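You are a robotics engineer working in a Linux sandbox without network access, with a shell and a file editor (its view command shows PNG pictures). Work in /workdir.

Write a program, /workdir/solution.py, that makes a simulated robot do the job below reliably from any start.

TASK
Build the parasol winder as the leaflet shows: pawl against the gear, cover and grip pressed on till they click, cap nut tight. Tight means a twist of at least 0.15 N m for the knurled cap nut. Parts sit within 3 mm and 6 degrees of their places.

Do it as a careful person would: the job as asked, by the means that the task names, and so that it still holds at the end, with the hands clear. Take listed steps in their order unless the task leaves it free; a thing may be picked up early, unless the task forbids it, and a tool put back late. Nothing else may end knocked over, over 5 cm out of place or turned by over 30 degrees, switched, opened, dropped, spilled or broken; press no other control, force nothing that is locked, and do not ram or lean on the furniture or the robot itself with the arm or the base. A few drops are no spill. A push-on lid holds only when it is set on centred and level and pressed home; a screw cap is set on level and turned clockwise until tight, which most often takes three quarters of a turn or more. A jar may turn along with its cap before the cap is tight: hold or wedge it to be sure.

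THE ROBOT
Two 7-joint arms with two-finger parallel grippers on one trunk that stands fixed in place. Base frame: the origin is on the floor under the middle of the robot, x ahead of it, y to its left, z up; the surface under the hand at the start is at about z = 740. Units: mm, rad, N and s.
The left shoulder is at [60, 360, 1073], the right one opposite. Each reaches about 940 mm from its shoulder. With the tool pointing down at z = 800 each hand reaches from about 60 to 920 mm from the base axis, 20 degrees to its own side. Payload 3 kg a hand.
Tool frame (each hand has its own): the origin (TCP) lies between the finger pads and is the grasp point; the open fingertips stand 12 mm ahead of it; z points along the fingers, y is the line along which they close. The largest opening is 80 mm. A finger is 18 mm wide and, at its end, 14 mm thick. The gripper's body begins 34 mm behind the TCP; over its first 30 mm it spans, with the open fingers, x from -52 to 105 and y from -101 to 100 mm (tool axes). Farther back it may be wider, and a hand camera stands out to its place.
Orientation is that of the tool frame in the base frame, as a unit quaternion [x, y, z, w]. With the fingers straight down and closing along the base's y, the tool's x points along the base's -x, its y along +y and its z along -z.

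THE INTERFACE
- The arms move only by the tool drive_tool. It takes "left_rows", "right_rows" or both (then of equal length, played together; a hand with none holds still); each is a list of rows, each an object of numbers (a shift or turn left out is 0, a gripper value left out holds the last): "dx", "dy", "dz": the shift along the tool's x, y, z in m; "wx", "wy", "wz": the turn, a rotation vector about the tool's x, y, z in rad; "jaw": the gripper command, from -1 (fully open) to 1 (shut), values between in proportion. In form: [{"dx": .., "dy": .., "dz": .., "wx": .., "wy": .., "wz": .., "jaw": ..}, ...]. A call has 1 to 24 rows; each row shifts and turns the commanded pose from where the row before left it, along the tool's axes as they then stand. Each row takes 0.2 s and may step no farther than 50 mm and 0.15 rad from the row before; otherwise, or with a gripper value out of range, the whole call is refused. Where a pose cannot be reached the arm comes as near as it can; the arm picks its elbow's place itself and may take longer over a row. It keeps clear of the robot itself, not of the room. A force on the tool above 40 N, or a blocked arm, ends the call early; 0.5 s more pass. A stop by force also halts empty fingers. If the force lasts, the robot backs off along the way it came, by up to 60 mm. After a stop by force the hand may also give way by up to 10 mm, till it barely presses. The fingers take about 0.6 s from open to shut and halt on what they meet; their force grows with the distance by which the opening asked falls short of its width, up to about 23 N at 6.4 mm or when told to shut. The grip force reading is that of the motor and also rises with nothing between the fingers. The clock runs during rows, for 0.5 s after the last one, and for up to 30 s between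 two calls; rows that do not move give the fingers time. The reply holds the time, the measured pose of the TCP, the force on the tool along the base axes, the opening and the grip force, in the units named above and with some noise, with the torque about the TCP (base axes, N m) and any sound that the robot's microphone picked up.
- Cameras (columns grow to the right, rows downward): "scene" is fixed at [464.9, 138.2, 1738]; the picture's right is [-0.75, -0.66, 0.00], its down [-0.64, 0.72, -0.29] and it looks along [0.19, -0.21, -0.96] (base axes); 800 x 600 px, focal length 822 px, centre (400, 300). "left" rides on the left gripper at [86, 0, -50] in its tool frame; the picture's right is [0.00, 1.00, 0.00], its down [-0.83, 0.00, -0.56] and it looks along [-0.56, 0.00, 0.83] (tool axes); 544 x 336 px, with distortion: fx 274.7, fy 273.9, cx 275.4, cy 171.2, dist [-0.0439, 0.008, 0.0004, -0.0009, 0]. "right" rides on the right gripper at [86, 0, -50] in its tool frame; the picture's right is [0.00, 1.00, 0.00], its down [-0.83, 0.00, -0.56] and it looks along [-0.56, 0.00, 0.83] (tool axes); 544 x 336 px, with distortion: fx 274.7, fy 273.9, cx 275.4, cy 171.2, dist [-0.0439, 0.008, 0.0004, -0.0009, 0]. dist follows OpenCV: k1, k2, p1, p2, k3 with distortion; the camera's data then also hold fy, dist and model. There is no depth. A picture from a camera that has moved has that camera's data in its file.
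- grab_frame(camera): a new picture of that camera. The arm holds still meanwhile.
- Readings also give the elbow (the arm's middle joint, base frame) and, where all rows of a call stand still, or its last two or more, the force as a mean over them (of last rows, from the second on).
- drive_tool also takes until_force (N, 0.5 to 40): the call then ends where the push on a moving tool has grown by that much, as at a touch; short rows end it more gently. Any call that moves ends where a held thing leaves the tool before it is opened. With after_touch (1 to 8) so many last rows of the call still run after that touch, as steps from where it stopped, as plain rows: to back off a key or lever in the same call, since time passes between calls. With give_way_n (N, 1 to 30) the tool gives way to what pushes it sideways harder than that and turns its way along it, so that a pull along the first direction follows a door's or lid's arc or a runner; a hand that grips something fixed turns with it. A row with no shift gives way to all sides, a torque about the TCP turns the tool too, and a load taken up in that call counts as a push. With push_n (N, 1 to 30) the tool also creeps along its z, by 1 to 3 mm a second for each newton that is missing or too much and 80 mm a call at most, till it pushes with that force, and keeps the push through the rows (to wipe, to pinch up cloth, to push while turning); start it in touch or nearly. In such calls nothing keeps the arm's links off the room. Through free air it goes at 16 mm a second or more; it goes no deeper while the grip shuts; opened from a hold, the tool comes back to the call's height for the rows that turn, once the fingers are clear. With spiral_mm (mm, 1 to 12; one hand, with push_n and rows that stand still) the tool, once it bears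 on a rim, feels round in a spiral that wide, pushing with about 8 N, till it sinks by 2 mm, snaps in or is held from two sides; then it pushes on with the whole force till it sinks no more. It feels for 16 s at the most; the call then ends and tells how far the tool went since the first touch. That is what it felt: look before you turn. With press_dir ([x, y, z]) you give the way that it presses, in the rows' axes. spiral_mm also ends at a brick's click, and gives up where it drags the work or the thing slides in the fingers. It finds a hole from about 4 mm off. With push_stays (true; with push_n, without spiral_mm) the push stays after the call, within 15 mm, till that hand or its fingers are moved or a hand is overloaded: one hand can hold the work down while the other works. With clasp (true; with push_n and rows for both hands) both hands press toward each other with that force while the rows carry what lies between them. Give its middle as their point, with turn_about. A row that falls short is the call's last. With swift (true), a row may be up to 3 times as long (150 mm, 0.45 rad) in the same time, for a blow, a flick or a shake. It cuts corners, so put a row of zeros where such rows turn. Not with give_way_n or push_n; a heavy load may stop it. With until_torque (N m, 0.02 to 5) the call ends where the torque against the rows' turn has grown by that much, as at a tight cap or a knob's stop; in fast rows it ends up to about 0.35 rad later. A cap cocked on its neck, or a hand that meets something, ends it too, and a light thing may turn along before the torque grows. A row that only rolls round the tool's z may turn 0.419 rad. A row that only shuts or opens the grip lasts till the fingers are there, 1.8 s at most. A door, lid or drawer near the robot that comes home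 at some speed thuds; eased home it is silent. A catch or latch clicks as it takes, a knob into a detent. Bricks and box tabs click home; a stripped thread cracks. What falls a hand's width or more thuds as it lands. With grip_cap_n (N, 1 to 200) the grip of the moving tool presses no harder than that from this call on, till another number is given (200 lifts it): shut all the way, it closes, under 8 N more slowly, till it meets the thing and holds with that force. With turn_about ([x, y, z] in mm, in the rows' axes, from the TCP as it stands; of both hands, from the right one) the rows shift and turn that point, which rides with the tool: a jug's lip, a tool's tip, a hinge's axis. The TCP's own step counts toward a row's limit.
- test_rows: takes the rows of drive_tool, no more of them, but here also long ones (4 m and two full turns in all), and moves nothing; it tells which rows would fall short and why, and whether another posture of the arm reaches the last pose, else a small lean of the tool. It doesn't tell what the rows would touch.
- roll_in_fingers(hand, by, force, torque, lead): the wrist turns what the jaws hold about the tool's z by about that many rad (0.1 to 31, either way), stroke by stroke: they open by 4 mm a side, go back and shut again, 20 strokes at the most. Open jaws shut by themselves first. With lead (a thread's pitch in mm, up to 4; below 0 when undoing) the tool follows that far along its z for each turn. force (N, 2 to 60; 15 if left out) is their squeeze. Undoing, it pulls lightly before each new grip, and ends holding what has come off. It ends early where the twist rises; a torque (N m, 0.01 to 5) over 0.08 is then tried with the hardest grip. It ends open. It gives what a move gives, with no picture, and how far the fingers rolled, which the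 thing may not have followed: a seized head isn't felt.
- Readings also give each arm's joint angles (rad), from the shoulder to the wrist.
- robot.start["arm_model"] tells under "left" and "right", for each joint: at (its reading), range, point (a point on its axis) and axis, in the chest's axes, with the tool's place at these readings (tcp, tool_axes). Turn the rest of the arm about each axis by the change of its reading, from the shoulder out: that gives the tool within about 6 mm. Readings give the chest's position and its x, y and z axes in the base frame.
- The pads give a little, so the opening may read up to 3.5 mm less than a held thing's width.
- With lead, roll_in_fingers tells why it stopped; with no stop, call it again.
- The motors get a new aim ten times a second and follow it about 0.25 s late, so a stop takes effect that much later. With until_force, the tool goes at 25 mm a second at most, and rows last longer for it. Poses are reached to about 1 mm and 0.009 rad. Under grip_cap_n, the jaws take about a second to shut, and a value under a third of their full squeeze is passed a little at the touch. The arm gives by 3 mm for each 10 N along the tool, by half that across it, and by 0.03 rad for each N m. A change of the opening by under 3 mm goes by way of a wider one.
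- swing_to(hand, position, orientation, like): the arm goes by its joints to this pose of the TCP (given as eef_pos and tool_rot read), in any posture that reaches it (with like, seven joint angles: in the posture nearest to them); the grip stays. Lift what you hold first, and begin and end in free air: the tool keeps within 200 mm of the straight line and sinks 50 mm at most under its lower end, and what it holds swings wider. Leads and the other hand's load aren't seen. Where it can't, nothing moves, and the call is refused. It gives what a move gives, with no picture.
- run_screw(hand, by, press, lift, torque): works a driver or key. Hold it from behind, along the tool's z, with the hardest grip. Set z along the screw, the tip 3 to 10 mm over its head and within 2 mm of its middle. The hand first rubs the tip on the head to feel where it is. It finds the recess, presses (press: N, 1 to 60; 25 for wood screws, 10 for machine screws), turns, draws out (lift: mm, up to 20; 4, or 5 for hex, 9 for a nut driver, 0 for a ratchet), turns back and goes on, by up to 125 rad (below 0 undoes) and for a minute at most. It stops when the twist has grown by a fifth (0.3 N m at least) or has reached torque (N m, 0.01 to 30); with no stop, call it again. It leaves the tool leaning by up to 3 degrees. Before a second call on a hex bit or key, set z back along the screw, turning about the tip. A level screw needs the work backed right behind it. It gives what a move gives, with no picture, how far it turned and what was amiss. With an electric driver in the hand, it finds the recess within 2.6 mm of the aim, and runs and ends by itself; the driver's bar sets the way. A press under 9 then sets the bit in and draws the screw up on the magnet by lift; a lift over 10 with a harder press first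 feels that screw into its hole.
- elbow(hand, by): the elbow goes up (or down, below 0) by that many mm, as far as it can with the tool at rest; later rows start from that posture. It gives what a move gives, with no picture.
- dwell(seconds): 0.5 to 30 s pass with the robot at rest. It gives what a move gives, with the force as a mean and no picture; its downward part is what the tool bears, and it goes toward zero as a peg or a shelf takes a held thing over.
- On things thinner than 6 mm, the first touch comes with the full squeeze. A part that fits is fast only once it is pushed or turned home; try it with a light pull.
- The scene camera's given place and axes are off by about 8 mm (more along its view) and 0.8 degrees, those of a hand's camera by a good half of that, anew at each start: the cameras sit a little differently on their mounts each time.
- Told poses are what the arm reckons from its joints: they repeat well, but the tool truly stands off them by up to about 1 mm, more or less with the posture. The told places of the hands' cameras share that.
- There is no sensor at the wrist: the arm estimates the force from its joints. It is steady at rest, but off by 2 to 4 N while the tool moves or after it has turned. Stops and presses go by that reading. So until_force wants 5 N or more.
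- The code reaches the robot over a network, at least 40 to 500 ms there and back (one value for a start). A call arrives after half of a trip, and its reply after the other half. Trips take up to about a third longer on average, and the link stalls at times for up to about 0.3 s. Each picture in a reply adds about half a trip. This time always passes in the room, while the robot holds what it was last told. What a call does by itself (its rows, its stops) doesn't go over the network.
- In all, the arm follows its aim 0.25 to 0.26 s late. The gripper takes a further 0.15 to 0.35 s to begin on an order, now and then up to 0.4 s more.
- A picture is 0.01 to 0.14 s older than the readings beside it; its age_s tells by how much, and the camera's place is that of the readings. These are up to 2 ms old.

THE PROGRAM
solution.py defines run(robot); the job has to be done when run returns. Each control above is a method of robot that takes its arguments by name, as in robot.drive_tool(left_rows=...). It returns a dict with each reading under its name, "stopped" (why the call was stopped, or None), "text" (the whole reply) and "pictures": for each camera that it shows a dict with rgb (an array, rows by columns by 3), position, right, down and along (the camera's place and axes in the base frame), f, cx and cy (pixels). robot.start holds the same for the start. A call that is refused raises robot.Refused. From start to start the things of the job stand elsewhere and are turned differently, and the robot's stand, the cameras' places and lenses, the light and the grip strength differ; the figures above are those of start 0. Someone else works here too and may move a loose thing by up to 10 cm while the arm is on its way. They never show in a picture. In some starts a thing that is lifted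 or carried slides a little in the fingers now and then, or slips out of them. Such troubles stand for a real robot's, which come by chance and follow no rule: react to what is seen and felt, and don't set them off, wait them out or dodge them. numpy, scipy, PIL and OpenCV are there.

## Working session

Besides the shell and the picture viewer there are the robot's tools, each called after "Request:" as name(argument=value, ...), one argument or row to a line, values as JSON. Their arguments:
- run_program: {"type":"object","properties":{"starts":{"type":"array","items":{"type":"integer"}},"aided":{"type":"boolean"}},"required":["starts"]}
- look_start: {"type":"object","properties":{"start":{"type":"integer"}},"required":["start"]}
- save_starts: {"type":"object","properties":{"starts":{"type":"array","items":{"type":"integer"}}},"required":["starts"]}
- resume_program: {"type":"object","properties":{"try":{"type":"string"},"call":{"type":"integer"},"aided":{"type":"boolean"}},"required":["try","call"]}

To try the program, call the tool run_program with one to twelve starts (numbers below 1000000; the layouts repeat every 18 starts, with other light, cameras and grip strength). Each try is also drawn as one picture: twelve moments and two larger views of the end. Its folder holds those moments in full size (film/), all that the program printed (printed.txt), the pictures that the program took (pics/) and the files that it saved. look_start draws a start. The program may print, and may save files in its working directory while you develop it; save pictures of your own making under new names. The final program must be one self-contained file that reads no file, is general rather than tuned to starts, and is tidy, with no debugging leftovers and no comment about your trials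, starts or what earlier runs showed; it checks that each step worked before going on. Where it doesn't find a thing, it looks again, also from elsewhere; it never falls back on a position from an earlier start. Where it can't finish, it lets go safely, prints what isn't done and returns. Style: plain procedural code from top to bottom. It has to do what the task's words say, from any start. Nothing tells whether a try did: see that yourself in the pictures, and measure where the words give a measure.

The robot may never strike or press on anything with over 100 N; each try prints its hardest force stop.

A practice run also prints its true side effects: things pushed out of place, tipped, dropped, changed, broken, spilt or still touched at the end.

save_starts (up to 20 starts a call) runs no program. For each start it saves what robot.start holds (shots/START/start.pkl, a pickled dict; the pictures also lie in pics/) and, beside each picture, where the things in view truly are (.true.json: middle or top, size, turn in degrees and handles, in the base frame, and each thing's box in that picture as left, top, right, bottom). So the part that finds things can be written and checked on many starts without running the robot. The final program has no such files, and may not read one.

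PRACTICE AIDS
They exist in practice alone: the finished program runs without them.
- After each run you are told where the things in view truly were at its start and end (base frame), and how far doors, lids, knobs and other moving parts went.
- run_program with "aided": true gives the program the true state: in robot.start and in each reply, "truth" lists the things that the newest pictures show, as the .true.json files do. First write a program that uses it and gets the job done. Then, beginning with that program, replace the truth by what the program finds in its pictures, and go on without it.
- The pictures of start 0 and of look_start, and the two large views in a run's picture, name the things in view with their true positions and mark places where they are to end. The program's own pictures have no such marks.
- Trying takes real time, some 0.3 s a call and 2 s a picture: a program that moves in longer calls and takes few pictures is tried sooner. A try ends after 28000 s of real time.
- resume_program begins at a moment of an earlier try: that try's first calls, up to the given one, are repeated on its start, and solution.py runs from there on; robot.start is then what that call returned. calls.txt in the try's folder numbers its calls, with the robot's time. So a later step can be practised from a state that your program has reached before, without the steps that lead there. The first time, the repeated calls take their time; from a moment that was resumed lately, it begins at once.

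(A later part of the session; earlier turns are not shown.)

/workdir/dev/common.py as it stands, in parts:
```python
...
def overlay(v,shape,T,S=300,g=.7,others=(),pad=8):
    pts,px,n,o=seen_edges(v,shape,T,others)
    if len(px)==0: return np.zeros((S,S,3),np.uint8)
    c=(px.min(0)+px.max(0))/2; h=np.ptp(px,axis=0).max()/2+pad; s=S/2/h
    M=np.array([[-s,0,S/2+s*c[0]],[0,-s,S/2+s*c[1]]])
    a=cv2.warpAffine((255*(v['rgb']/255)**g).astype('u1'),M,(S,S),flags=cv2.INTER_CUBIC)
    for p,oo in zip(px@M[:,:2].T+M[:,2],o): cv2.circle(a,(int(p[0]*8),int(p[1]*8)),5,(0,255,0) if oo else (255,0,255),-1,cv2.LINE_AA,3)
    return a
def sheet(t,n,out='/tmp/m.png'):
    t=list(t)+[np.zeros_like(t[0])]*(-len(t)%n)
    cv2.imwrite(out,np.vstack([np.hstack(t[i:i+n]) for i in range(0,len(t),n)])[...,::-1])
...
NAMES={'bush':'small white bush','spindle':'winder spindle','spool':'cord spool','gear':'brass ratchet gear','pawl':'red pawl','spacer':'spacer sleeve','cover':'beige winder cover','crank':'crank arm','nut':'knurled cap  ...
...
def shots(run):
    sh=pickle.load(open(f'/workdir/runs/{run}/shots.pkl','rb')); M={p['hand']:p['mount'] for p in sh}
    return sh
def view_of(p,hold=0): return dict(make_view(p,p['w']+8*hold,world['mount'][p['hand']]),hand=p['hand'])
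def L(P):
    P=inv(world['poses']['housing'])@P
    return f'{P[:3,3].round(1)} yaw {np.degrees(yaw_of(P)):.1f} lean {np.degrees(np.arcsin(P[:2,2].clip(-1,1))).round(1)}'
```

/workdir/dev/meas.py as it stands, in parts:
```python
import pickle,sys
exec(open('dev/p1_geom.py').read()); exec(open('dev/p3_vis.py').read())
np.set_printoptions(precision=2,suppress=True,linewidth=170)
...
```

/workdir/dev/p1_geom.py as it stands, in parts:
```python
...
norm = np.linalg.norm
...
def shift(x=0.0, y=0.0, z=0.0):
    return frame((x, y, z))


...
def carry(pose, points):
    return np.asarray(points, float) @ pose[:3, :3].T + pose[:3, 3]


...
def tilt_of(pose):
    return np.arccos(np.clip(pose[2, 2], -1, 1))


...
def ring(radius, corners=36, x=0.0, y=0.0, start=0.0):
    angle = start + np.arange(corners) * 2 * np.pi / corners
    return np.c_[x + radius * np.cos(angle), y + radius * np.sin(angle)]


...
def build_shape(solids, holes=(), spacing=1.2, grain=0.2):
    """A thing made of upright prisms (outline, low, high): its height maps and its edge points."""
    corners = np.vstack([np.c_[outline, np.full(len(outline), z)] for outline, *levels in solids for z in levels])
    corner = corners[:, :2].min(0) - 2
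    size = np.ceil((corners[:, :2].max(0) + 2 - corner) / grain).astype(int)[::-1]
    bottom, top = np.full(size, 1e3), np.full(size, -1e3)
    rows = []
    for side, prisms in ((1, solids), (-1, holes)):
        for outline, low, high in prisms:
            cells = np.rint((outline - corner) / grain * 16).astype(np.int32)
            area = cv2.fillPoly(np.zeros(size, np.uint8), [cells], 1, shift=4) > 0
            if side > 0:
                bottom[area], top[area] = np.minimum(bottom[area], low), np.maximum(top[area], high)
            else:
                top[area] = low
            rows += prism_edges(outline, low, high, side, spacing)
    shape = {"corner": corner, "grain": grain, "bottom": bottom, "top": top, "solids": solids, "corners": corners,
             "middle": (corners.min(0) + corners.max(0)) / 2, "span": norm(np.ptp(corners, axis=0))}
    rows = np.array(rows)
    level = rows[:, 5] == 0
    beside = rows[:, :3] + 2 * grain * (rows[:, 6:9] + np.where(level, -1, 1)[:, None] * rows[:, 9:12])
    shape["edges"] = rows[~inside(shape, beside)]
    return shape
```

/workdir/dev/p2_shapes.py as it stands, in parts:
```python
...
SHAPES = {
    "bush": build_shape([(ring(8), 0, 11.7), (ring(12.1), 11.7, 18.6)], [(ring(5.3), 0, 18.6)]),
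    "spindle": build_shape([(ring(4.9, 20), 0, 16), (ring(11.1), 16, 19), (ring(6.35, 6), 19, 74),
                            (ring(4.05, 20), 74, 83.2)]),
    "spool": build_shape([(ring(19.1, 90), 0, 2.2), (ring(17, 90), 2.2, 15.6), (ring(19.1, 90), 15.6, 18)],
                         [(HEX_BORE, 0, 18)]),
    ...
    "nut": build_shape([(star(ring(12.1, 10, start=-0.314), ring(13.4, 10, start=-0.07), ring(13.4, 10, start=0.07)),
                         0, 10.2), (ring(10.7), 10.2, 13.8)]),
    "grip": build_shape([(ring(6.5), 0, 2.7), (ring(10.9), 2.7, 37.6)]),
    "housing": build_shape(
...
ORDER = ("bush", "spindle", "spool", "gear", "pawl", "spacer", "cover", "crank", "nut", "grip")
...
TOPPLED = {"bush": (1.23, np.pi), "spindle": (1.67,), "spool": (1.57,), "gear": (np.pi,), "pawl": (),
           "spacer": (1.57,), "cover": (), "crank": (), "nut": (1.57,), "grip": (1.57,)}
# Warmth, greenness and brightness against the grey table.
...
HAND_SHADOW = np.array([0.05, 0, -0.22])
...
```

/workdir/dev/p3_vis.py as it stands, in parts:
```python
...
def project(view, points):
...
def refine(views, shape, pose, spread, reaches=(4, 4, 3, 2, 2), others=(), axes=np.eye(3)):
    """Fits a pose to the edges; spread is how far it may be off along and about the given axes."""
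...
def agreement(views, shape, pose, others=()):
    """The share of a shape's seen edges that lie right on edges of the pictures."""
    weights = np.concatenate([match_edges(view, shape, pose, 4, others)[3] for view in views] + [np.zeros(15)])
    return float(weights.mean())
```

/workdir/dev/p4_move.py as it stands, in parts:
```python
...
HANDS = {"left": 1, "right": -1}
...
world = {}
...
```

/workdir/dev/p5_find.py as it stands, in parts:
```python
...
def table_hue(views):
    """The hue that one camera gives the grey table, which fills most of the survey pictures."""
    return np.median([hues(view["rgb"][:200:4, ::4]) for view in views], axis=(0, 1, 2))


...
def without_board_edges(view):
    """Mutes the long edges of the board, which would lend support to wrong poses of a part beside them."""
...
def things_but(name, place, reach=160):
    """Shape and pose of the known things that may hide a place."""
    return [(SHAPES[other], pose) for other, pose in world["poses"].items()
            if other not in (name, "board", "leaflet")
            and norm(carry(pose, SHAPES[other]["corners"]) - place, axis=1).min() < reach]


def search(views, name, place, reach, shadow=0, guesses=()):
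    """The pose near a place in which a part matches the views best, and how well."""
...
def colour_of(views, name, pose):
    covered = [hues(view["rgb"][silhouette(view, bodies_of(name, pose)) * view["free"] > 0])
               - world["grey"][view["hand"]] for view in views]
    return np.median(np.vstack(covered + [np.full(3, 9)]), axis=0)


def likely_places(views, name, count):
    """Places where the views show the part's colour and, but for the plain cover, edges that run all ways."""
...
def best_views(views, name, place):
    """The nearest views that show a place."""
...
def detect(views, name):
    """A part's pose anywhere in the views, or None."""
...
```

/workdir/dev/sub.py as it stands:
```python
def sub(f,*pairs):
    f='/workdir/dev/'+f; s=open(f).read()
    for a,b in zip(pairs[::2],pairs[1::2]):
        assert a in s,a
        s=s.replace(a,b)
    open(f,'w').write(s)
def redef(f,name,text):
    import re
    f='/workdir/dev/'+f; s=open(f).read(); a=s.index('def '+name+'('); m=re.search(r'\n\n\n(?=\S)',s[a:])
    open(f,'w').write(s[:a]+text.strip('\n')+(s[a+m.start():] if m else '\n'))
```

```bash
cd /workdir; dev/show 018_start31 | cut -c1-200
```

```text
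stale [ 42.4 -1.3 128.52]
CHECK crank -0.5 0.55 2 [-18.5 1.2 106.5] yaw 2.9 lean [ 0.1 -0.3] <crank 10,3 z107 y3 t0> [-18.9 -0.2 121.3] yaw -0.5 lean [0.2 0.1] <spindle -19,1 z47 y177 t0>
left [ 41.78 4.02 130.46]
CHECK crank -0.2 0.58 2 [-18.4 1.1 106.8] yaw 3.0 lean [ 0.3 -0.9] <crank 10,3 z107 y3 t0> [-18.9 -0.2 121.3] yaw -0.5 lean [0.2 0.1] <spindle -19,1 z47 y177 t0>
fresh [ 41.96 3.86 130.58]
search grip 2 0.36 [227.3 72. 17.9] yaw 87.4 lean [-0.1 -0. ] <grip 227,72 z0 y257 t0>
search grip 4 0.38 [227.2 72. 17.7] yaw 78.6 lean [-0.1 0.1] <grip 227,72 z0 y257 t0>
pick grip right fit z 26.0 pitch 0.0 yaws 63.0 -1.0 open 14
grasped [ 0.6 0.1 -0.7] [ 0.1 0. -0.2] w 21.4 ag 0.3
TRY 0 0 pin [ 41.82 4.07 130.58] before [ -0.28 -0.15 -21.44] after [-0.29 0.27 -9.64] True F [-0.1 0.2 -2.4] <crank 11,3 z106 y4 t1>
TRY 0.8 0 pin [ 41.65 5.25 130.58] before [ 0.99 -0.03 -21.94] after [ 0.68 -0.3 -9.24] True F [0.6 0.6 1.9] <crank 11,3 z106 y4 t1>
TRY -0.8 0 pin [ 41.79 5.52 130.58] before [ -1.53 -0.18 -22.14] after [ -1.04 0.24 -10.14] True F [-0.8 0.2 2.6] <crank 11,4 z106 y6 t1>
TRY 0 0.8 pin [ 41.67 7.42 130.58] before [ 0.07 0.5 -21.54] after [ 0.16 0.92 -10.04] True F [ 2.1 -0.6 -1.5] <crank 10,4 z107 y7 t0>
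TRY 0 -0.8 pin [ 41.81 8.08 130.58] before [ 0.52 -0.67 -21.64] after [ 0.41 -0.45 -10.44] True F [-1.5 1. 0.7] <crank 11,5 z105 y7 t1>
TRY 1.5 0 pin [ 41.8 8.51 130.58] before [ 1.45 -0.79 -22.63] after [ 1.64 -0.47 -10.54] True F [0.4 0. 0.9] <crank 11,4 z106 y7 t1>
# 845 [] r [ 42.1 9.3 156.8] F [0.8 0.4 0.4] w 21.4 [TOUCH]
TRY -1.5 0 pin [ 41.93 8.27 130.58] before [ -1.58 0.16 -22.04] after [ -1.59 -0.32 -13.14] False F [0.8 0.4 0.4] <crank 13,5 z103 y7 t3>
# 850 [] r [ 39.7 8. 156.3] F [-1.4 1.2 1. ] w 21.4 [TOUCH]
TRY 0 1.5 pin [ 41.26 8.16 130.58] before [ 0.12 1.68 -22.44] after [ -0.39 1.4 -12.64] False F [-1.4 1.2 1. ] <crank 9,5 z106 y8 t0>
TRY 0 -1.5 pin [ 40.65 9.56 130.58] before [ 0.6 -1.53 -22.13] after [ 0.29 -1.3 -10.23] True F [ 1.6 1.7 -0.6] <crank 11,6 z105 y9 t2>
TRY 0 0 pin [ 40.75 10. 130.58] before [ 0.45 0.07 -21.94] after [ 0.04 0.49 -10.44] True F [2.3 1.9 0.8] <crank 10,6 z106 y10 t0>
elbows [357, 357] maxF (5, 809)
END 9 {cover} <bush -19,1 z45 y47 t0> <spindle -19,1 z47 y184 t0> <spool -19,1 z67 y299 t0> <gear -19,1 z85 y300 t0> <pawl 14,7 z85 y221 t0> <spacer -19,1 z93 y107 t0> <cover -0,0 z56 y0 t0> <crank 9,
```

```bash
cd /workdir; for s in 23 29 31; do echo "#### $s"; dev/show 017_start$s | sed '/^pick cover.*fit/,$d' | grep -a "MOVED\|Trying\|CHECK pawl\|aside\|spacer\|^#\|False" | grep -v "^inhand\|CHECK spacer" | cut -c1-170; done
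```

```text
#### 23
detect spacer [ 96.7 170. 1.4] yaw -0.3 lean [ -0.3 -84.6] [0.29, 0.28, 0.14, 0.19, 0.15, 0.12] <spacer 97,170 z-13 y359 t90>
CHECK pawl -0.8 0.49 2 [20.3 10.9 84.5] yaw -133.2 lean [-0.3 -0.2] <pawl 15,5 z85 y228 t0> [-18. 0.2 121.8] yaw -1.1 lean [-0. -0.3] <spindle -17,1 z47 y297 t0> <gear -1
pick pawl right aside z 14.0 pitch 0.0 yaws 136.0 130.0 open 10
CHECK pawl -0.4 0.51 2 [20.4 10.8 84.9] yaw -140.1 lean [-0.1 -0.2] <pawl 15,6 z85 y221 t0> [-18. 0.4 121.7] yaw -2.1 lean [-0.2 0. ] <spindle -17,1 z47 y297 t0> <gear -1
search spacer 2 0.4 [ 95.9 170.8 0.3] yaw -2.0 lean [ -1.9 -84.5] <spacer 97,170 z-13 y359 t90>
search spacer 4 0.35 [ 95.9 170.7 0.2] yaw -1.6 lean [ -1.4 -85.2] <spacer 97,170 z-13 y359 t90>
pick spacer right aside z 3.0 pitch 1.57 yaws -2.0 89.0 open 9
search spacer 2 0.37 [ -32.7 -170.9 0.8] yaw 89.5 lean [89.5 -0.5] <spacer -33,-171 z-14 y89 t90>
search spacer 4 0.41 [ -32.6 -170.8 0.8] yaw 88.7 lean [88.7 -1.3] <spacer -33,-171 z-14 y89 t90>
pick spacer left aside z 14.0 pitch 0.7 yaws -92.0 -91.0 open 13
search spacer 2 0.46 [ -28.7 -169.5 -4.6] yaw 87.7 lean [-0. -0.] <spacer -30,-169 z-11 y11 t180>
pick spacer right fit z 16.0 pitch 0.0 yaws 87.0 89.0 open 14
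!! MOVED beige winder cover [786.0, 182.0, 772.0] [752.0, 192.0, 773.0] 0 call 511 [locate, travel, drive]
!! MOVED beige winder cover [752.0, 192.0, 773.0] [720.0, 200.0, 772.0] 0 call 512 [locate]
Trying again: the cover is not where it was seen.
#### 29
detect spacer [-196.6 -134.8 -2.9] yaw 93.2 lean [0. 0.] [0.46, 0.15, 0.32] <spacer -196,-134 z-11 y182 t0>
!! MOVED cord spool [545.0, 353.0, 760.0] [560.0, 328.0, 760.0] 0 call 218 [locate, travel, drive]
!! MOVED cord spool [560.0, 328.0, 760.0] [582.0, 290.0, 760.0] 0 call 219 [locate]
Trying again: the spool is not where it was seen.
# 437 [insert, drive] r [ 21. 11.6 109.4] F [-2.1 1.2 0.8] w 12.9 [TOUCH]
# 438 [press, drive] r [ 21.9 11. 103.3] F [0. 0.2 2.4] w 12.6 [went: [-0.3, -0.9, -6.1], SANK]
# 439 [insert, drive] r [ 21.8 11. 103.4] F [-1. -0.5 -1.3] w 12.6 [TOUCH]
# 440 [press, drive] r [ 22.7 11.5 102.1] F [-0.5 -0.4 -1.3] w 12.6 [went: [0.4, -1.0, -1.1], SANK]
CHECK pawl 0.1 0.56 2 [20.2 11.3 85.4] yaw -123.2 lean [0.8 0.1] <pawl 16,5 z85 y238 t0> [-18. 0.6 121.8] yaw -1.6 lean [0.2 0.3] <spindle -18,1 z47 y178 t0> <gear -18,1 
pick pawl left aside z 14.0 pitch 0.0 yaws -33.0 -50.0 open 7
CHECK pawl -0.6 0.55 2 [19.5 11.1 84.7] yaw -135.7 lean [-0. 0.4] <pawl 14,6 z85 y225 t0> [-18.1 0.7 121.8] yaw -1.4 lean [0.2 0.4] <spindle -18,1 z47 y178 t0> <gear -18,
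pick pawl left aside z 14.0 pitch 0.0 yaws -46.0 -49.0 open 9
CHECK pawl -0.7 0.59 2 [19.5 11.1 84.6] yaw -139.8 lean [-0. 0.3] <pawl 13,6 z85 y222 t0> [-18.2 0.4 121.6] yaw -1.7 lean [0.1 0.3] <spindle -18,1 z47 y178 t0> <gear -18,
search spacer 2 0.48 [-196.1 -133.9 -4.4] yaw 90.9 lean [-0. -0.] <spacer -196,-134 z-11 y182 t0>
pick spacer left fit z 16.0 pitch 0.0 yaws -58.0 -89.0 open 14
#### 31
detect spacer [-152.8 170.7 2.3] yaw 92.0 lean [-0.6 33.2] [0.36, 0.14, 0.21, 0.28, 0.11, 0.19] <spacer -153,171 z-14 y147 t34>
# 323 [insert, drive] r [19.6 10.8 99.2] F [-0.7 1.5 0.7] w 12.9 [TOUCH]
CHECK pawl -0.6 0.55 2 [20.6 11.4 84.7] yaw -131.7 lean [0. 0.1] <pawl 15,6 z85 y229 t0> [-18.7 -0.4 121.5] yaw -1.1 lean [-0. 0.] <spindle -19,0 z47 y179 t0> <gear -19,0
pick pawl left aside z 14.0 pitch 0.0 yaws -42.0 -49.0 open 11
CHECK pawl -1.0 0.59 2 [20.2 11.6 84.3] yaw -139.7 lean [0.2 0.2] <pawl 14,6 z85 y221 t0> [-18.7 -0.4 121.5] yaw -1.4 lean [0.1 0.3] <spindle -19,0 z47 y179 t0> <gear -19
search spacer 2 0.44 [-152.2 171.4 0.5] yaw 94.2 lean [-0.6 33.7] <spacer -153,171 z-14 y147 t34>
search spacer 4 0.45 [-152.2 171.4 0.5] yaw 94.6 lean [-0.6 34.1] <spacer -153,171 z-14 y147 t34>
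pick spacer left fit z 16.0 pitch 0.35 yaws 1.0 -33.0 open 7
```

```bash
cd /workdir; cat dev/lf.py; export OMP_NUM_THREADS=1 OPENBLAS_NUM_THREADS=1; cat > dev/t9.py <<'EOF'
exec(open('dev/common.py').read())
t=[]
def crop(p,pt,r=22,S=400):
    world['mount']={p['hand']:p['mount']}; v=view_of(p); c=project(v,np.array([pt]))[0]; h=r*275/norm(v['pose'][:3,3]-pt); s=S/2/h
    M=np.array([[-s,0,S/2+s*c[0]],[0,-s,S/2+s*c[1]]]); return cv2.warpAffine((255*(p['rgb']/255)**.7).astype('u1'),M,(S,S),flags=cv2.INTER_CUBIC)
for run in ('017_start23','017_start29'):
    sh=shots(run)
    for p in [p for p in sh if p['part']=='spacer' and p['tag']=='inspect'][:2]: t.append(crop(p,carry(p['poses']['housing'],(-5,0,98)),36))
    p=[p for p in sh if p['part']=='spacer' and 'take_hold' in p['tag']][-1]; t.append(crop(p,carry(p['poses']['spacer'],(0,0,7))))
    p=[p for p in sh if p['part']=='pawl' and 'inspect' in p['tag']][-1]; t.append(crop(p,carry(p['poses']['housing'],(3,0,92)),30))
sheet(t,4)
EOF
python3 dev/t9.py
```

```text
exec(open('common.py').read())
from scipy import optimize
sh=pickle.load(open('../runs/010_start12/shots.pkl','rb'))
W=pickle.load(open('../runs/009_start12/w83.pkl','rb'))
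Lf=W['poses']['leaflet']
V={p['uv']:dict(make_view(p,p['w'],p['mount']),raw=np.asarray(p['rgb'])) for p in sh}
def rect(uv,L,u0,u1,v0,v1,S,key='raw'):
    u,v=np.meshgrid(np.arange(u0,u1,1/S),np.arange(v1,v0,-1/S))
    return sample(V[uv][key],project(V[uv],carry(L,np.dstack([u,v,0*u]))),cv2.INTER_CUBIC)
def hp(a):
    a=np.log(a.mean(2).astype('f4')+20); return cv2.GaussianBlur(a,(0,0),1.5)-cv2.GaussianBlur(a,(0,0),8)
def pose(x): return Lf@about((0,150,0),turn(x[1]/100,x[2]/100))@shift(z=x[0])
def cost(x):
    L=pose(x);c=0
    for v in (95,160,230):
        for a,b in((-150,-50),(50,150)):
            A,B=[hp(rect((k,v),L,a+20,b-20,v-30,v+30,2,'rgb')) for k in(a,b)]
            c-=np.corrcoef(A.ravel(),B.ravel())[0,1]
    return c
if __name__=='__main__':
    z=min(np.arange(-20,5.),key=lambda z:cost((z,0,0)))
    r=optimize.minimize(cost,(z,0.1,0.1),method='Nelder-Mead',options={'initial_simplex':np.array([z,0,0])+np.vstack([np.zeros(3),np.eye(3)])});print(r.x,r.fun)
    L=pose(r.x); pickle.dump(L,open('/tmp/L.pkl','wb'))
    a=rect((-150,95),L,-208,-138,95,165,10); b=rect((-50,95),L,-108,-38,95,165,10)
    cv2.imwrite('/tmp/m.png',np.hstack([a,b])[...,::-1])
```

View /tmp/m.png

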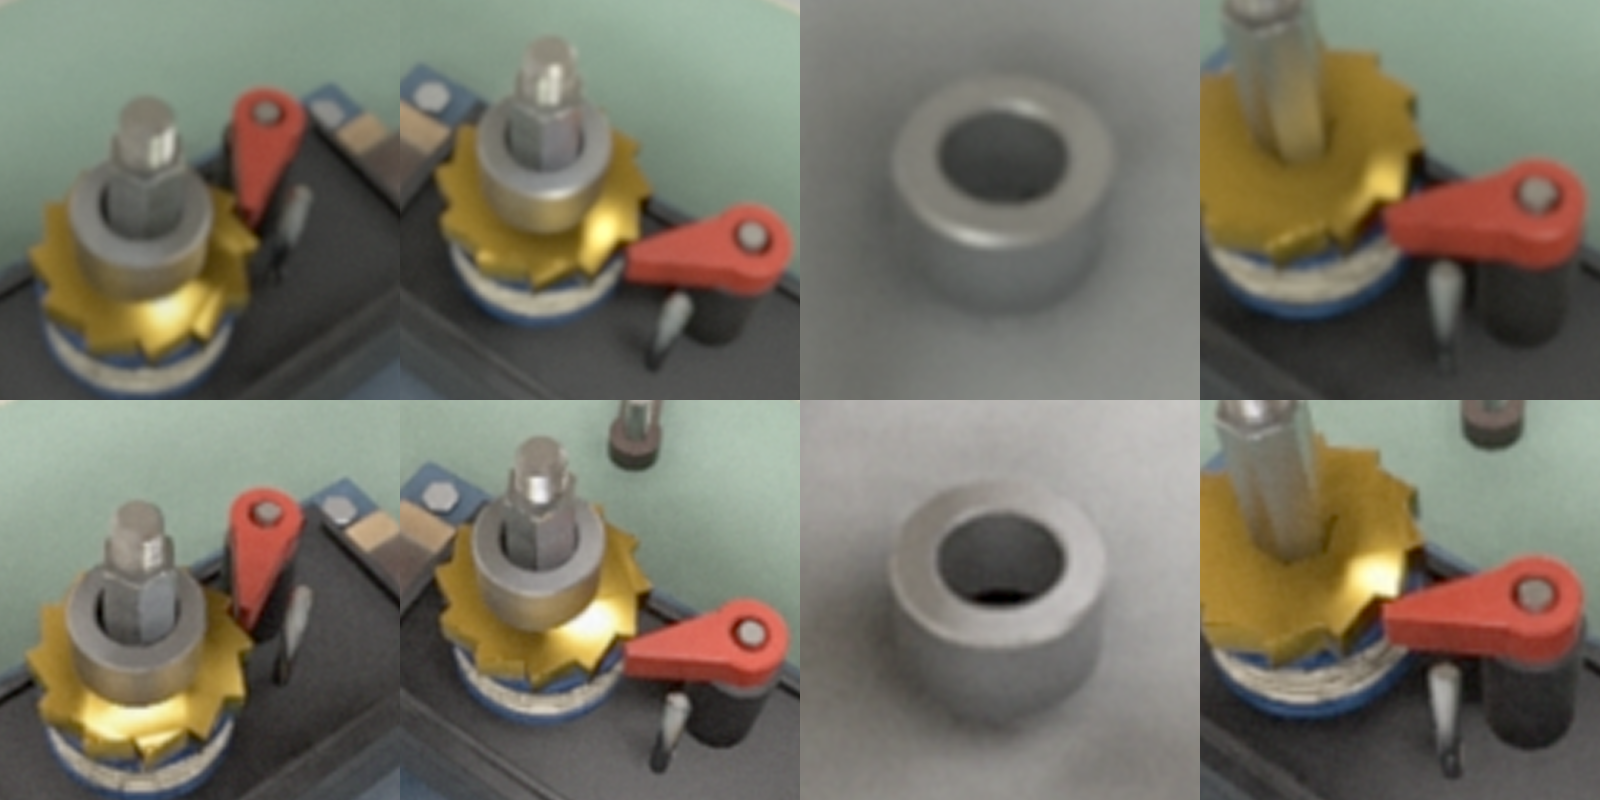

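```bash
cd /workdir/dev; export OMP_NUM_THREADS=1 OPENBLAS_NUM_THREADS=1; sed "s#/tmp/m.png#/tmp/m2.png#" lf.py > /tmp/lf2.py; python3 /tmp/lf2.py
```

```text
[-6.98 -5.11 -0.77] -5.834905567263441
```

View /tmp/m2.png

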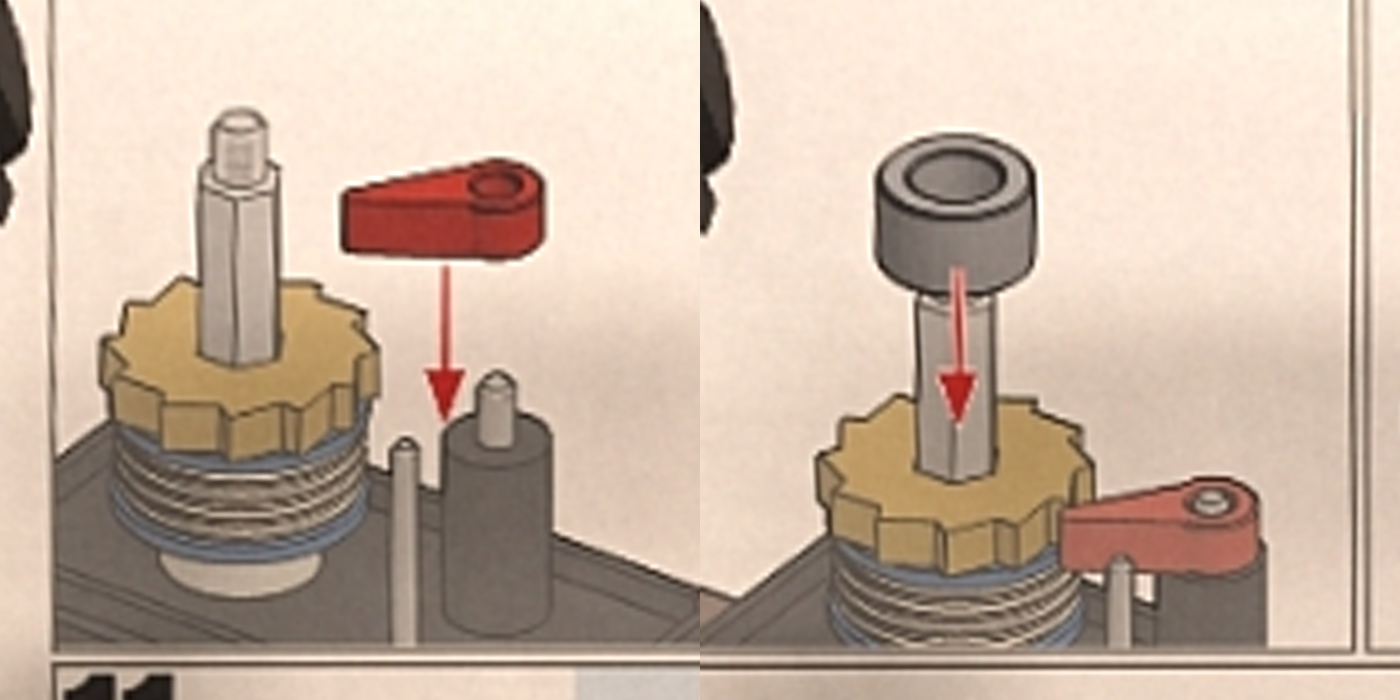

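```bash
cd /workdir; export OMP_NUM_THREADS=1 OPENBLAS_NUM_THREADS=1; cat >> dev/common.py <<'EOF'
def setup_run(run):
    S=shots(run); world.clear(); last={p['hand']:p for p in S}
    world['mount']={h:last[h]['mount'] for h in last}
    sv={h:[view_of(p) for p in [p for p in S if p['hand']==h and p['tag'].endswith('survey')][:8]] for h in HANDS}
    if sv['left']: world['grey']={h:table_hue(sv[h]) for h in HANDS}
    return S
def true_of(p,n):
    for t in p['truth'] or []:
        if t['name']==NAMES[n]: return t
def crop(p,pt,r=22,S=400):
    v=view_of(p); c=project(v,np.array([pt]))[0]; h=r*275/norm(v['pose'][:3,3]-pt); s=S/2/h
    M=np.array([[-s,0,S/2+s*c[0]],[0,-s,S/2+s*c[1]]]); return cv2.warpAffine((255*(p['rgb']/255)**.7).astype('u1'),M,(S,S),flags=cv2.INTER_CUBIC)
EOF
cat > dev/t8.py <<'EOF'
exec(open('dev/common.py').read())
t=[]
S=setup_run('017_start23')
ps=[p for p in S if p['tag']=='locate' and p['n']>950]
for p in ps[:10]:
    t.append(crop(p,np.array(true_of(p,'grip')['centre'],float),26,320))
for r in ('017_start23','017_start29','017_start31'):
    S=setup_run(r)
    for p in [p for p in S if 'take_hold' in p['tag'] and p['part']=='grip']: t.append(crop(p,np.array(true_of(p,'grip')['centre'],float),26,320))
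sheet(t,5)
EOF
python3 dev/t8.py; dev/show 017_start23 | sed -n '/^pick grip left aside/,$p' | grep -a "grip" | cut -c1-200
```

```text
pick grip left aside z 34.0 pitch 1.22 yaws -9.0 -119.0 open 14
search grip 2 0.25 [ -32. -168.6 8.6] yaw 95.3 lean [-0.1 -0. ] <grip -32,-169 z-11 y237 t180>
search grip 4 0.34 [ -32.1 -168.7 8.3] yaw 94.9 lean [-0.2 -0.1] <grip -32,-169 z-11 y237 t180>
pick grip right fit z 26.0 pitch 0.0 yaws 83.0 34.0 open 14
inhand [ 0.7 -0.1 -0. ] [-0.1 3. 0.3] ag 0.35 [ 43.3 -3.5 147.9] yaw 44.9 lean [-1.5 2.4] <grip 44,-3 z147 y188 t180>
CHECK grip inf 0.12 2 [ 42.5 0.5 128.6] yaw 0.3 lean [-0.2 -0.2] <grip 67,-157 z-16 y180 t90>
CHECK grip inf 0.12 2 [ 42.9 0.9 128.2] yaw 0.1 lean [-0.7 -0.4] <grip 67,-157 z-16 y180 t90>
detect grip False [0.14, 0.09] <grip 67,-157 z-16 y180 t90>
detect grip False [0.11, 0.2, 0.08, 0.07, 0.07] <grip 67,-157 z-16 y180 t90>
detect grip [ 67.4 -157.3 1.2] yaw 1.7 lean [ 1.8 -87.3] [0.17, 0.22, 0.3, 0.03] <grip 67,-157 z-16 y180 t90>
search grip 2 0.27 [ 67.6 -159.3 0.8] yaw -1.1 lean [ -1.1 -88.7] <grip 67,-157 z-16 y180 t90>
search grip 4 0.23 [ 67.2 -156.6 1.4] yaw 1.4 lean [ 1.4 -86.3] <grip 67,-157 z-16 y180 t90>
Trying again: the grip is not where it was seen.
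CHECK grip inf 0.11 2 [ 42.9 0.9 126.8] yaw -0.7 lean [-0.3 -1.3] <grip 67,-157 z-16 y180 t90>
detect grip False [0.19, 0.12, 0.03, 0.03, 0.07] <grip 67,-157 z-16 y180 t90>
detect grip False [0.12, 0.08] <grip 67,-157 z-16 y180 t90>
detect grip False [0.13, 0.2, 0.08, 0.07, 0.06] <grip 67,-157 z-16 y180 t90>
detect grip False [0.14, 0.2, 0.23, 0.03] <grip 67,-157 z-16 y180 t90>
Stopped because the grip was not found. Not done: fit the grip, click home the grip, line up the grip, click home the cover.
END 9 {grip} <bush -18,0 z45 y167 t0> <spindle -18,0 z47 y308 t0> <spool -17,1 z67 y298 t0> <gear -18,0 z85 y307 t0> <pawl 15,6 z85 y224 t0> <spacer -18,0 z93 y21 t180> <cover 1,0 z57 y0 t0> <crank 10
```

View /tmp/m.png

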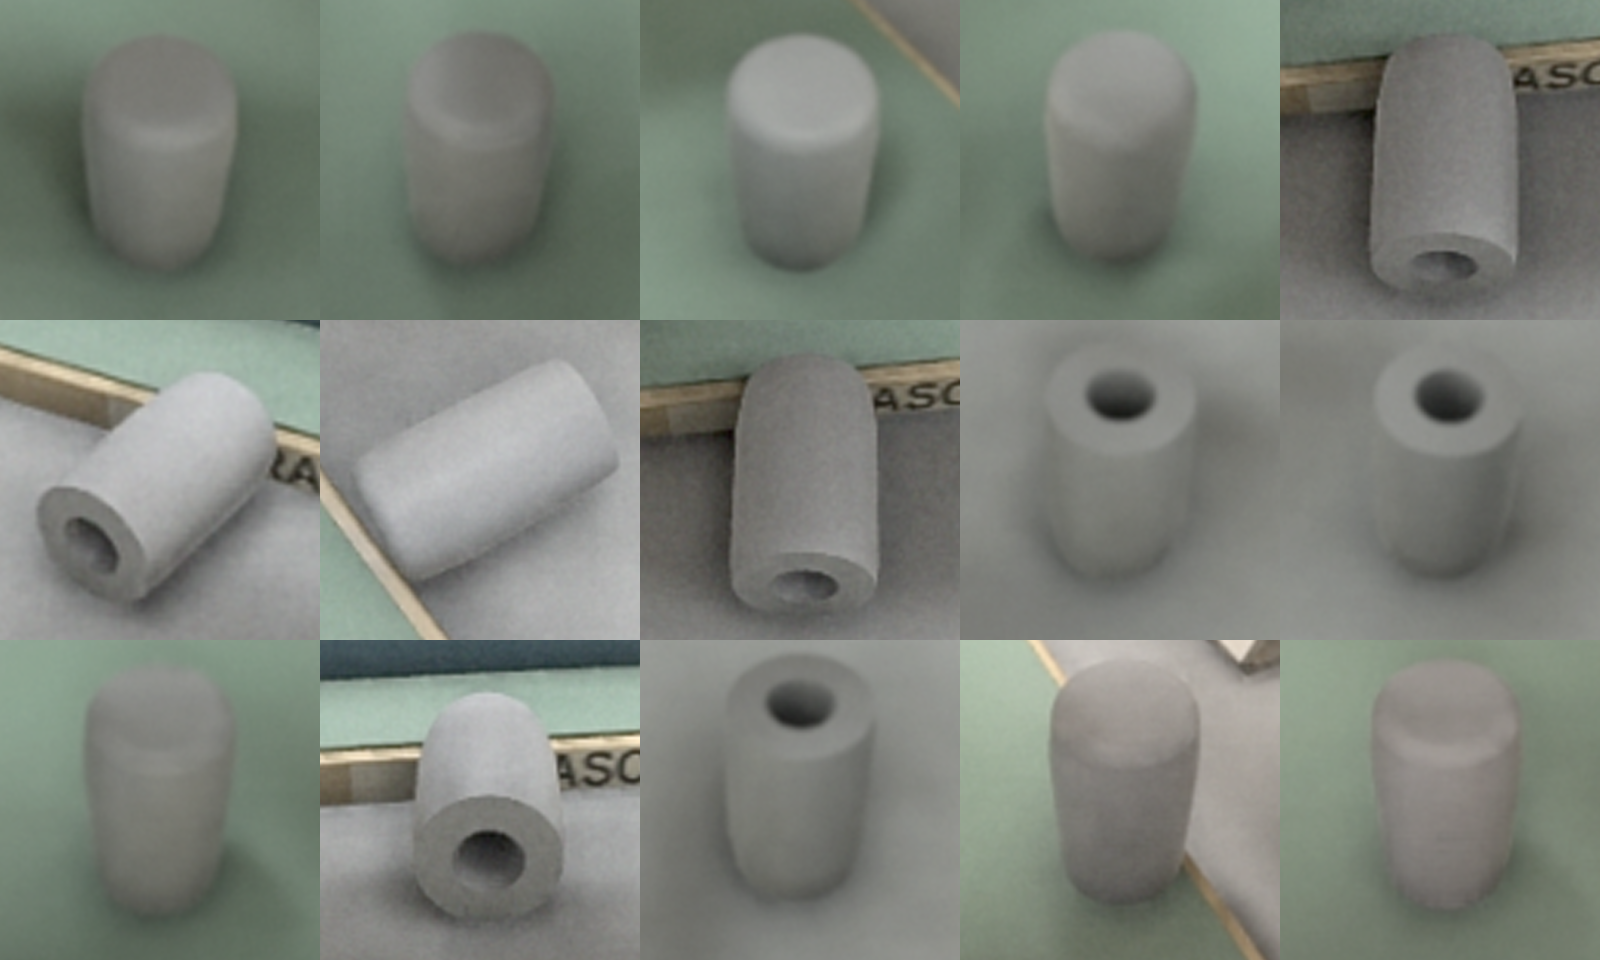

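```bash
cd /workdir; export OMP_NUM_THREADS=1 OPENBLAS_NUM_THREADS=1; cat > /tmp/ed.py <<'EOF'
exec(open('/workdir/dev/sub.py').read())
sub('p2_shapes.py','''            else:
                top[area] = low
''','''            elif high < top[area].max():
                bottom[area] = high
            else:
                top[area] = low
''') if 0 else None
sub('p1_geom.py','''            else:
                top[area] = low
''','''            elif high < top[area].max():
                bottom[area] = high
            else:
                top[area] = low
''')
s=open('/workdir/dev/p1_geom.py').read()
s+='''

def barrelled(shape, heights, swell):
    """Widens a round shape by a factor that changes with the height, and rounds off its top."""
    edges = shape["edges"]
    edges[:, :2] *= np.interp(edges[:, 2], heights, swell)[:, None]
    edges[edges[:, 2] == heights[-1], 12] = 1
    return shape
'''
open('/workdir/dev/p1_geom.py','w').write(s)
EOF
python3 /tmp/ed.py; cat > dev/t8.py <<'EOF'
exec(open('dev/common.py').read())
def model(x):
    rt,h,r0,r1,r2,r3,rb=x
    return barrelled(build_shape([(ring(rt),0,h)],[(ring(rb*rt/r0,20),0,20)]),(0,12,24,35,h),np.array([r0,r1,r2,r3,rt])/rt)
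x=np.array([9.4,37.6,10.2,11,11,10.4,4.7]); SHAPES['grip']=model(x); TOPPLED['grip']=(1.57,np.pi)
G=[]
for r in ('017_start23','017_start29','017_start31'):
    S=setup_run(r); n0=[p['n'] for p in S if p['part']=='nut'][0]
    ps=[p for p in S if p['tag']=='locate' and p['n']>n0]; grp={}
    for p in ps: grp.setdefault(tuple(true_of(p,'grip')['centre']),[]).append(p)
    for c,g in grp.items():
        world['poses']=dict(g[0]['poses']); V=[without_board_edges(view_of(p)) for p in g]
        sc,P=search(V,'grip',np.array(c,float),9,HAND_SHADOW); print(r,len(V),round(sc,2),L(P),np.degrees(tilt_of(P)).round(),true_of(g[0],'grip').get('tilt'),colour_of(V,'grip',P)); G.append([V,P,things_but('grip',np.array(c,float),60)])
def cost(x,upd=False):
    sh=model(x); t=[]
    for g in G:
        P=refine(g[0],sh,g[1],(1,1,1,.03,.03,.03),(3,2,2),g[2]); t.append(agreement(g[0],sh,P,g[2]))
        if upd: g[1]=P
    return np.mean(t)
for it in range(3):
    b=cost(x,True)
    for i in range(7):
        d=np.eye(7)[i]*.3; a,c=cost(x-d),cost(x+d)
        if max(a,c)>b: x=x+d*(1 if c>a else -1); b=max(a,c)
    print(x,b,flush=True)
sh=model(x); sheet([overlay(v,sh,P,300) for V,P,o in G for v in V[:3]][:15],5)
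for V,P,o in G: print(round(agreement(V,sh,P,o),2),P[2,3].round(1))
EOF
time python3 dev/t8.py
```

```text
017_start23 4 0.34 [255.7  78.5   0.8] yaw 96.4 lean [-0.  0.] 0.0 0 [ 0.03  0.01 -0.3 ]
017_start23 4 0.33 [ -41.  -129.8    0.5] yaw 169.8 lean [10.2 79.8] 91.0 89 [ 0.02 -0.01 -0.25]
017_start23 4 0.33 [ -32.1 -168.7   27.6] yaw 93.6 lean [ 1.7 -0.1] 178.0 180 [ 0.02  0.   -0.33]
017_start23 4 0.26 [  67.3 -175.3   -0.7] yaw -179.7 lean [-0.3 89.6] 90.0 90 [ 0.   -0.01 -0.15]
017_start29 2 0.37 [247.5 148.2   0.3] yaw 93.9 lean [-0.  0.] 0.0 0 [ 0.04  0.   -0.55]
017_start31 2 0.4 [227.8  71.7   1.2] yaw 90.3 lean [-0. -0.] 0.0 0 [ 0.02 -0.   -0.28]
[ 9.7 37.6 10.5 11.3 11.3 10.7  4.7] 0.46738492574490387
[10.  37.3 10.8 11.6 11.6 11.   4.7] 0.5400610117011505
[10.3 37.  10.8 11.6 11.6 11.3  4.7] 0.5587310537936836
0.56 752.5
0.57 751.7
0.47 779.4
0.5 752.3
0.56 752.5
0.64 753.1
real	0m14.881s
user	0m14.121s
sys	0m0.748s
```

View /tmp/m.png

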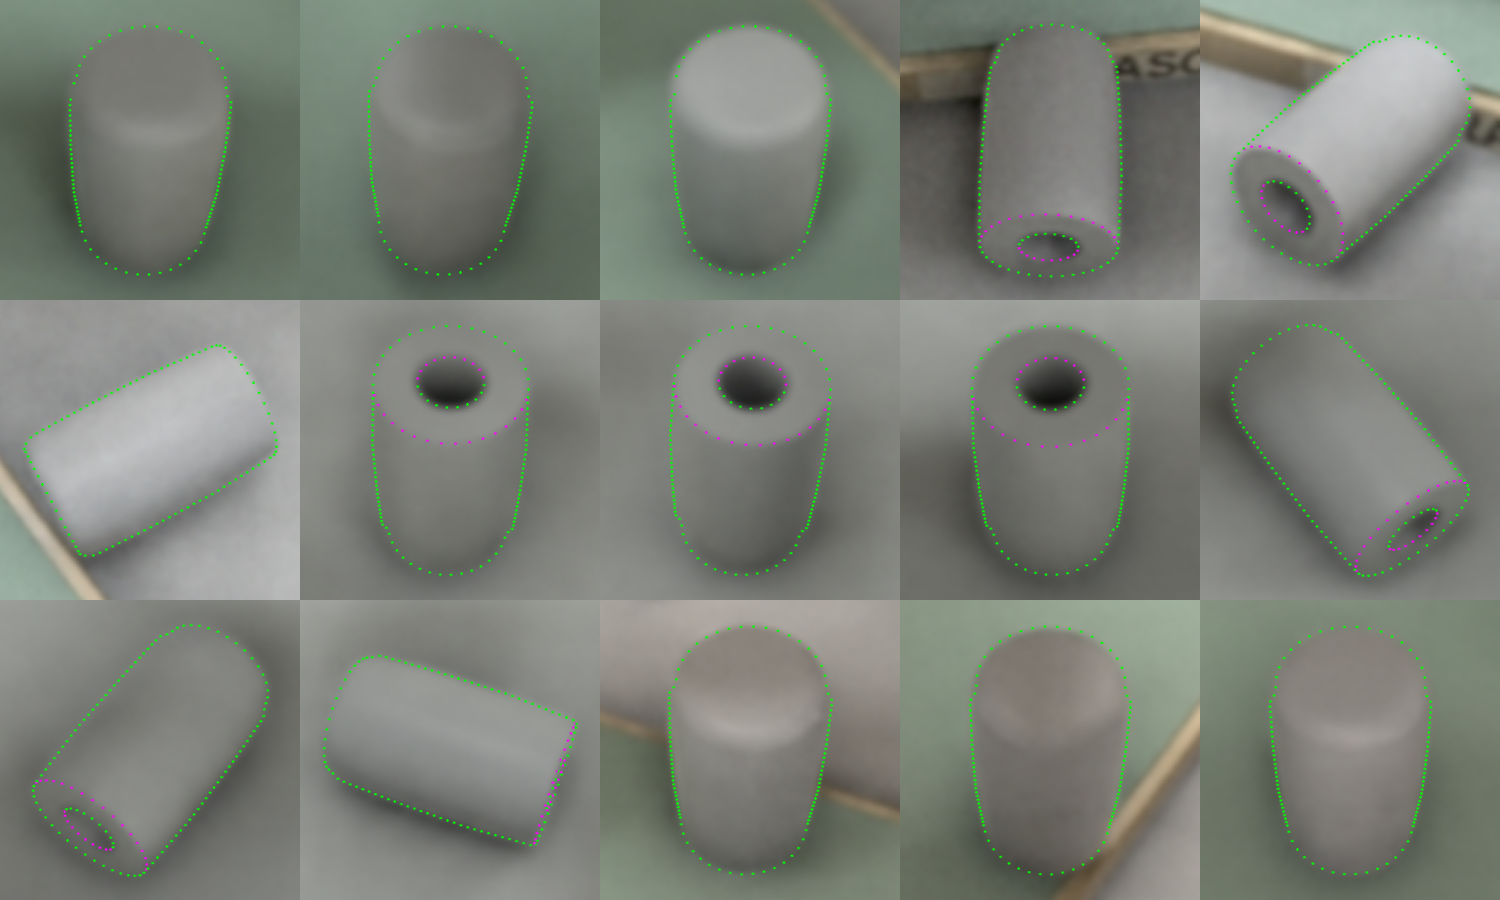

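```bash
cd /workdir; export OMP_NUM_THREADS=1 OPENBLAS_NUM_THREADS=1; cat > /tmp/ed.py <<'EOF'
exec(open('/workdir/dev/sub.py').read())
sub('p2_shapes.py','''build_shape([(ring(6.5), 0, 2.7), (ring(10.9), 2.7, 37.6)]),''','''barrelled(build_shape([(ring(10.2), 0, 37.2)], [(ring(4.45, 20), 0, 20)]),
                      (0, 12, 24, 35, 37.2), (1.06, 1.135, 1.135, 1.09, 1)),''','''"nut": (1.57,), "grip": (1.57,)}''','''"nut": (1.57, np.pi), "grip": (1.57, np.pi)}''',
'''(ring(10.7), 10.2, 13.8)]),''','''(ring(10.7), 10.2, 13.8)], [(ring(4.3, 20), 0, 9)]),''')
EOF
python3 /tmp/ed.py; cat >> dev/common.py <<'EOF'
def surveys_of(S):
    out=[];cur=[]
    for p in S:
        if p['tag'].endswith('survey'):
            if cur and cur[-1]['hand']=='right' and p['hand']=='left': out.append(cur);cur=[]
            cur.append(p)
        elif cur: out.append(cur);cur=[]
    return out+([cur] if cur else [])
EOF
cat > dev/t10.py <<'EOF'
exec(open('dev/common.py').read())
t=[]
for r,n,k in (('017_start20','spindle',3),('017_start29','grip',4),('017_start23','grip',4)):
    S=setup_run(r)
    for sv in surveys_of(S)[-k:]:
        world['poses']=dict(surveys_of(S)[-k][-1]['poses']); V=[without_board_edges(view_of(p)) for p in sv]
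        c=np.array([true_of(p,n) for p in sv if true_of(p,n)][-1]['centre'],float)
        pl=likely_places(V,n,20); d=norm(pl[:,:2]-c[:2],axis=1)
        near=best_views(V,n,c); sc,P=search(near,n,c,8)
        t0=time.time(); D=detect(V,n)
        print(r,len(V),'places',d.round()[:8],'true score',round(sc,2),L(P@shift(*SHAPES[n]['middle'])),colour_of(near,n,P),'| found',D is not None and norm(carry(D,SHAPES[n]['middle'])-c).round(),round(time.time()-t0),flush=True)
        t+=[overlay(v,SHAPES[n],P,200,pad=25) for v in near[:3]]
sheet(t,9)
EOF
time python3 dev/t10.py
```

```text
017_start20 16 places [ 39. 280.  41. 126. 414. 478. 372. 315.] true score 0.29 [-104.2  147.2    5.8] yaw -107.2 lean [-70.9  17.7] [ 0.07  0.03 -0.27] | found False 17
017_start20 16 places [285.  37.  31.] true score 0.26 [-103.4  144.     9.4] yaw -106.4 lean [-73.   15.9] [ 0.05  0.03 -0.24] | found False 5
017_start20 16 places [ 22. 278.  40. 120. 202. 357. 308.] true score 0.3 [-105.8  147.1    7.5] yaw -106.3 lean [-71.8  17.3] [ 0.05  0.03 -0.29] | found 2.0 10
017_start29 16 places [ 24. 490. 350.] true score 0.28 [  61.7 -110.4   -0. ] yaw -1.4 lean [ -1.4 -88.5] [-0.02 -0.01  0.15] | found False 2
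017_start29 16 places [387. 447. 454. 441.  24. 410.  25. 510.] true score 0.29 [  62.8 -108.4   -0.4] yaw 2.9 lean [  3.  -86.5] [-0.02 -0.01  0.13] | found 5.0 2
017_start29 16 places [ 22. 351. 525. 242. 361.] true score 0.35 [  62.2 -109.8    0.2] yaw 0.1 lean [  0.  -88.4] [-0.01 -0.01  0.06] | found False 3
017_start29 16 places [ 25.  26. 552. 499. 357. 495. 364. 360.] true score 0.26 [  63.  -109.5   -0.8] yaw 5.2 lean [  5.2 -84.7] [-0.02 -0.01  0.12] | found 495.0 3
017_start23 16 places [ 26.  27. 418. 235. 275. 379. 284. 487.] true score 0.29 [  70.7 -158.3   -2.3] yaw 0.1 lean [  0.  -89.4] [-0.02 -0.01  0.1 ] | found 5.0 3
017_start23 16 places [ 27.  19. 264.] true score 0.24 [  66.5 -157.5    0. ] yaw -4.0 lean [ -4.  -85.6] [-0.02 -0.01  0.13] | found False 1
017_start23 16 places [ 25.  25. 472. 472. 521. 485. 402. 489.] true score 0.29 [  70.6 -157.6   -0. ] yaw -178.2 lean [-1.8 87.6] [-0.01 -0.01  0.02] | found 5.0 3
017_start23 16 places [ 27.  19.  17. 282.] true score 0.32 [  67.4 -157.6    0.4] yaw 0.9 lean [  0.9 -89.1] [-0.01 -0.01  0.07] | found 2.0 2
real	1m19.432s
user	1m18.361s
sys	0m0.747s
```

```bash
cd /workdir; export OMP_NUM_THREADS=1 OPENBLAS_NUM_THREADS=1; cat > dev/t11.py <<'EOF'
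exec(open('dev/common.py').read())
R={}
for r in sys.argv[1:]:
    S=setup_run(r); i=0
    while i<len(S)-1:
        if S[i]['tag'].endswith('locate') and S[i+1]['tag'].endswith('locate'):
            g=S[i:i+2]; world['poses']=dict(g[0]['poses']); V=[without_board_edges(view_of(p)) for p in g]
            loose=[n for n in ORDER if n in world['poses']]
            n=min(loose,key=lambda n:sum(norm(project(v,carry(world['poses'][n],[SHAPES[n]['middle']]))[0]-v['centre']) for v in V))
            known=world['poses'].pop(n); c=carry(known,SHAPES[n]['middle']); t=true_of(g[1],n)
            ok=t and norm(c-t['centre'])<8
            for m in {n}|({'grip','spacer','nut','bush'} if n in('grip','spacer','nut','bush','spindle') else set()):
                sc,P=search(V,m,c,9,HAND_SHADOW,[known]*(m==n)); R.setdefault((n if ok else 'none',m),[]).append(round(sc,2))
            i+=2
        else: i+=1
for k in sorted(R): print(k,np.sort(R[k]))
EOF
(python3 dev/t11.py 017_start20 017_start23 017_start29 017_start31 > /tmp/a.txt &  python3 dev/t11.py 009_start7 009_start12 009_start11 009_start2 009_start5 009_start13 > /tmp/b.txt; wait); cat /tmp/a.txt; echo; awk '{print}' /tmp/b.txt | grep -a "'\(\w*\)', '\1'\|none"
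```

```text
('bush', 'bush') [0.59 0.59 0.68 0.69]
('bush', 'grip') [0.15 0.16 0.17 0.2 ]
('bush', 'nut') [0.02 0.03 0.03 0.04]
('bush', 'spacer') [0.11 0.16 0.17 0.18]
('cover', 'cover') [0.43 0.44 0.46 0.48]
('crank', 'crank') [0.43 0.43 0.48 0.53 0.55]
('gear', 'gear') [0.48 0.51 0.59]
('grip', 'bush') [0.08 0.08 0.12 0.12 0.12 0.12 0.13 0.14 0.14 0.16]
('grip', 'grip') [0.31 0.34 0.39 0.47 0.49 0.52 0.55 0.55 0.56 0.58]
('grip', 'nut') [0.02 0.04 0.04 0.05 0.07 0.08 0.08 0.09 0.1  0.12]
('grip', 'spacer') [0.08 0.13 0.14 0.16 0.18 0.22 0.23 0.24 0.25 0.25]
('none', 'cover') [0.03 0.05]
('none', 'spool') [0.01 0.01]
('nut', 'bush') [0.03 0.03 0.04]
('nut', 'grip') [0.12 0.13 0.14]
('nut', 'nut') [0.52 0.55 0.57]
('nut', 'spacer') [0.14 0.14 0.14]
('pawl', 'pawl') [0.58 0.59 0.66]
('spacer', 'bush') [0.12 0.12 0.13 0.14 0.15 0.16 0.16 0.17]
('spacer', 'grip') [0.16 0.16 0.17 0.17 0.17 0.2  0.22 0.23]
('spacer', 'nut') [0.06 0.07 0.07 0.1  0.11 0.14 0.14 0.2 ]
('spacer', 'spacer') [0.36 0.37 0.4  0.42 0.43 0.44 0.46 0.48]
('spindle', 'bush') [0.07 0.08 0.09 0.09 0.09 0.09 0.09 0.1  0.1  0.1  0.1  0.1  0.11 0.11 0.12 0.12 0.12 0.12 0.12 0.13 0.16 0.16 0.22]
('spindle', 'grip') [0.11 0.11 0.13 0.13 0.14 0.14 0.14 0.15 0.15 0.16 0.16 0.17 0.17 0.17 0.17 0.17 0.17 0.18 0.19 0.19 0.19 0.2  0.29]
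('spindle', 'nut') [0.02 0.02 0.02 0.02 0.02 0.02 0.02 0.02 0.02 0.04 0.04 0.05 0.05 0.05 0.05 0.05 0.05 0.05 0.06 0.06 0.07 0.1  0.1 ]
('spindle', 'spacer') [0.08 0.08 0.08 0.08 0.08 0.08 0.09 0.09 0.1  0.14 0.15 0.15 0.15 0.16 0.16 0.16 0.17 0.17 0.17 0.18 0.18 0.18 0.22]
('spindle', 'spindle') [0.3  0.3  0.31 0.31 0.32 0.33 0.33 0.33 0.33 0.33 0.34 0.34 0.35 0.36 0.36 0.36 0.37 0.38 0.39 0.43 0.46 0.46 0.49]
('spool', 'spool') [0.54 0.55 0.55 0.56]
```

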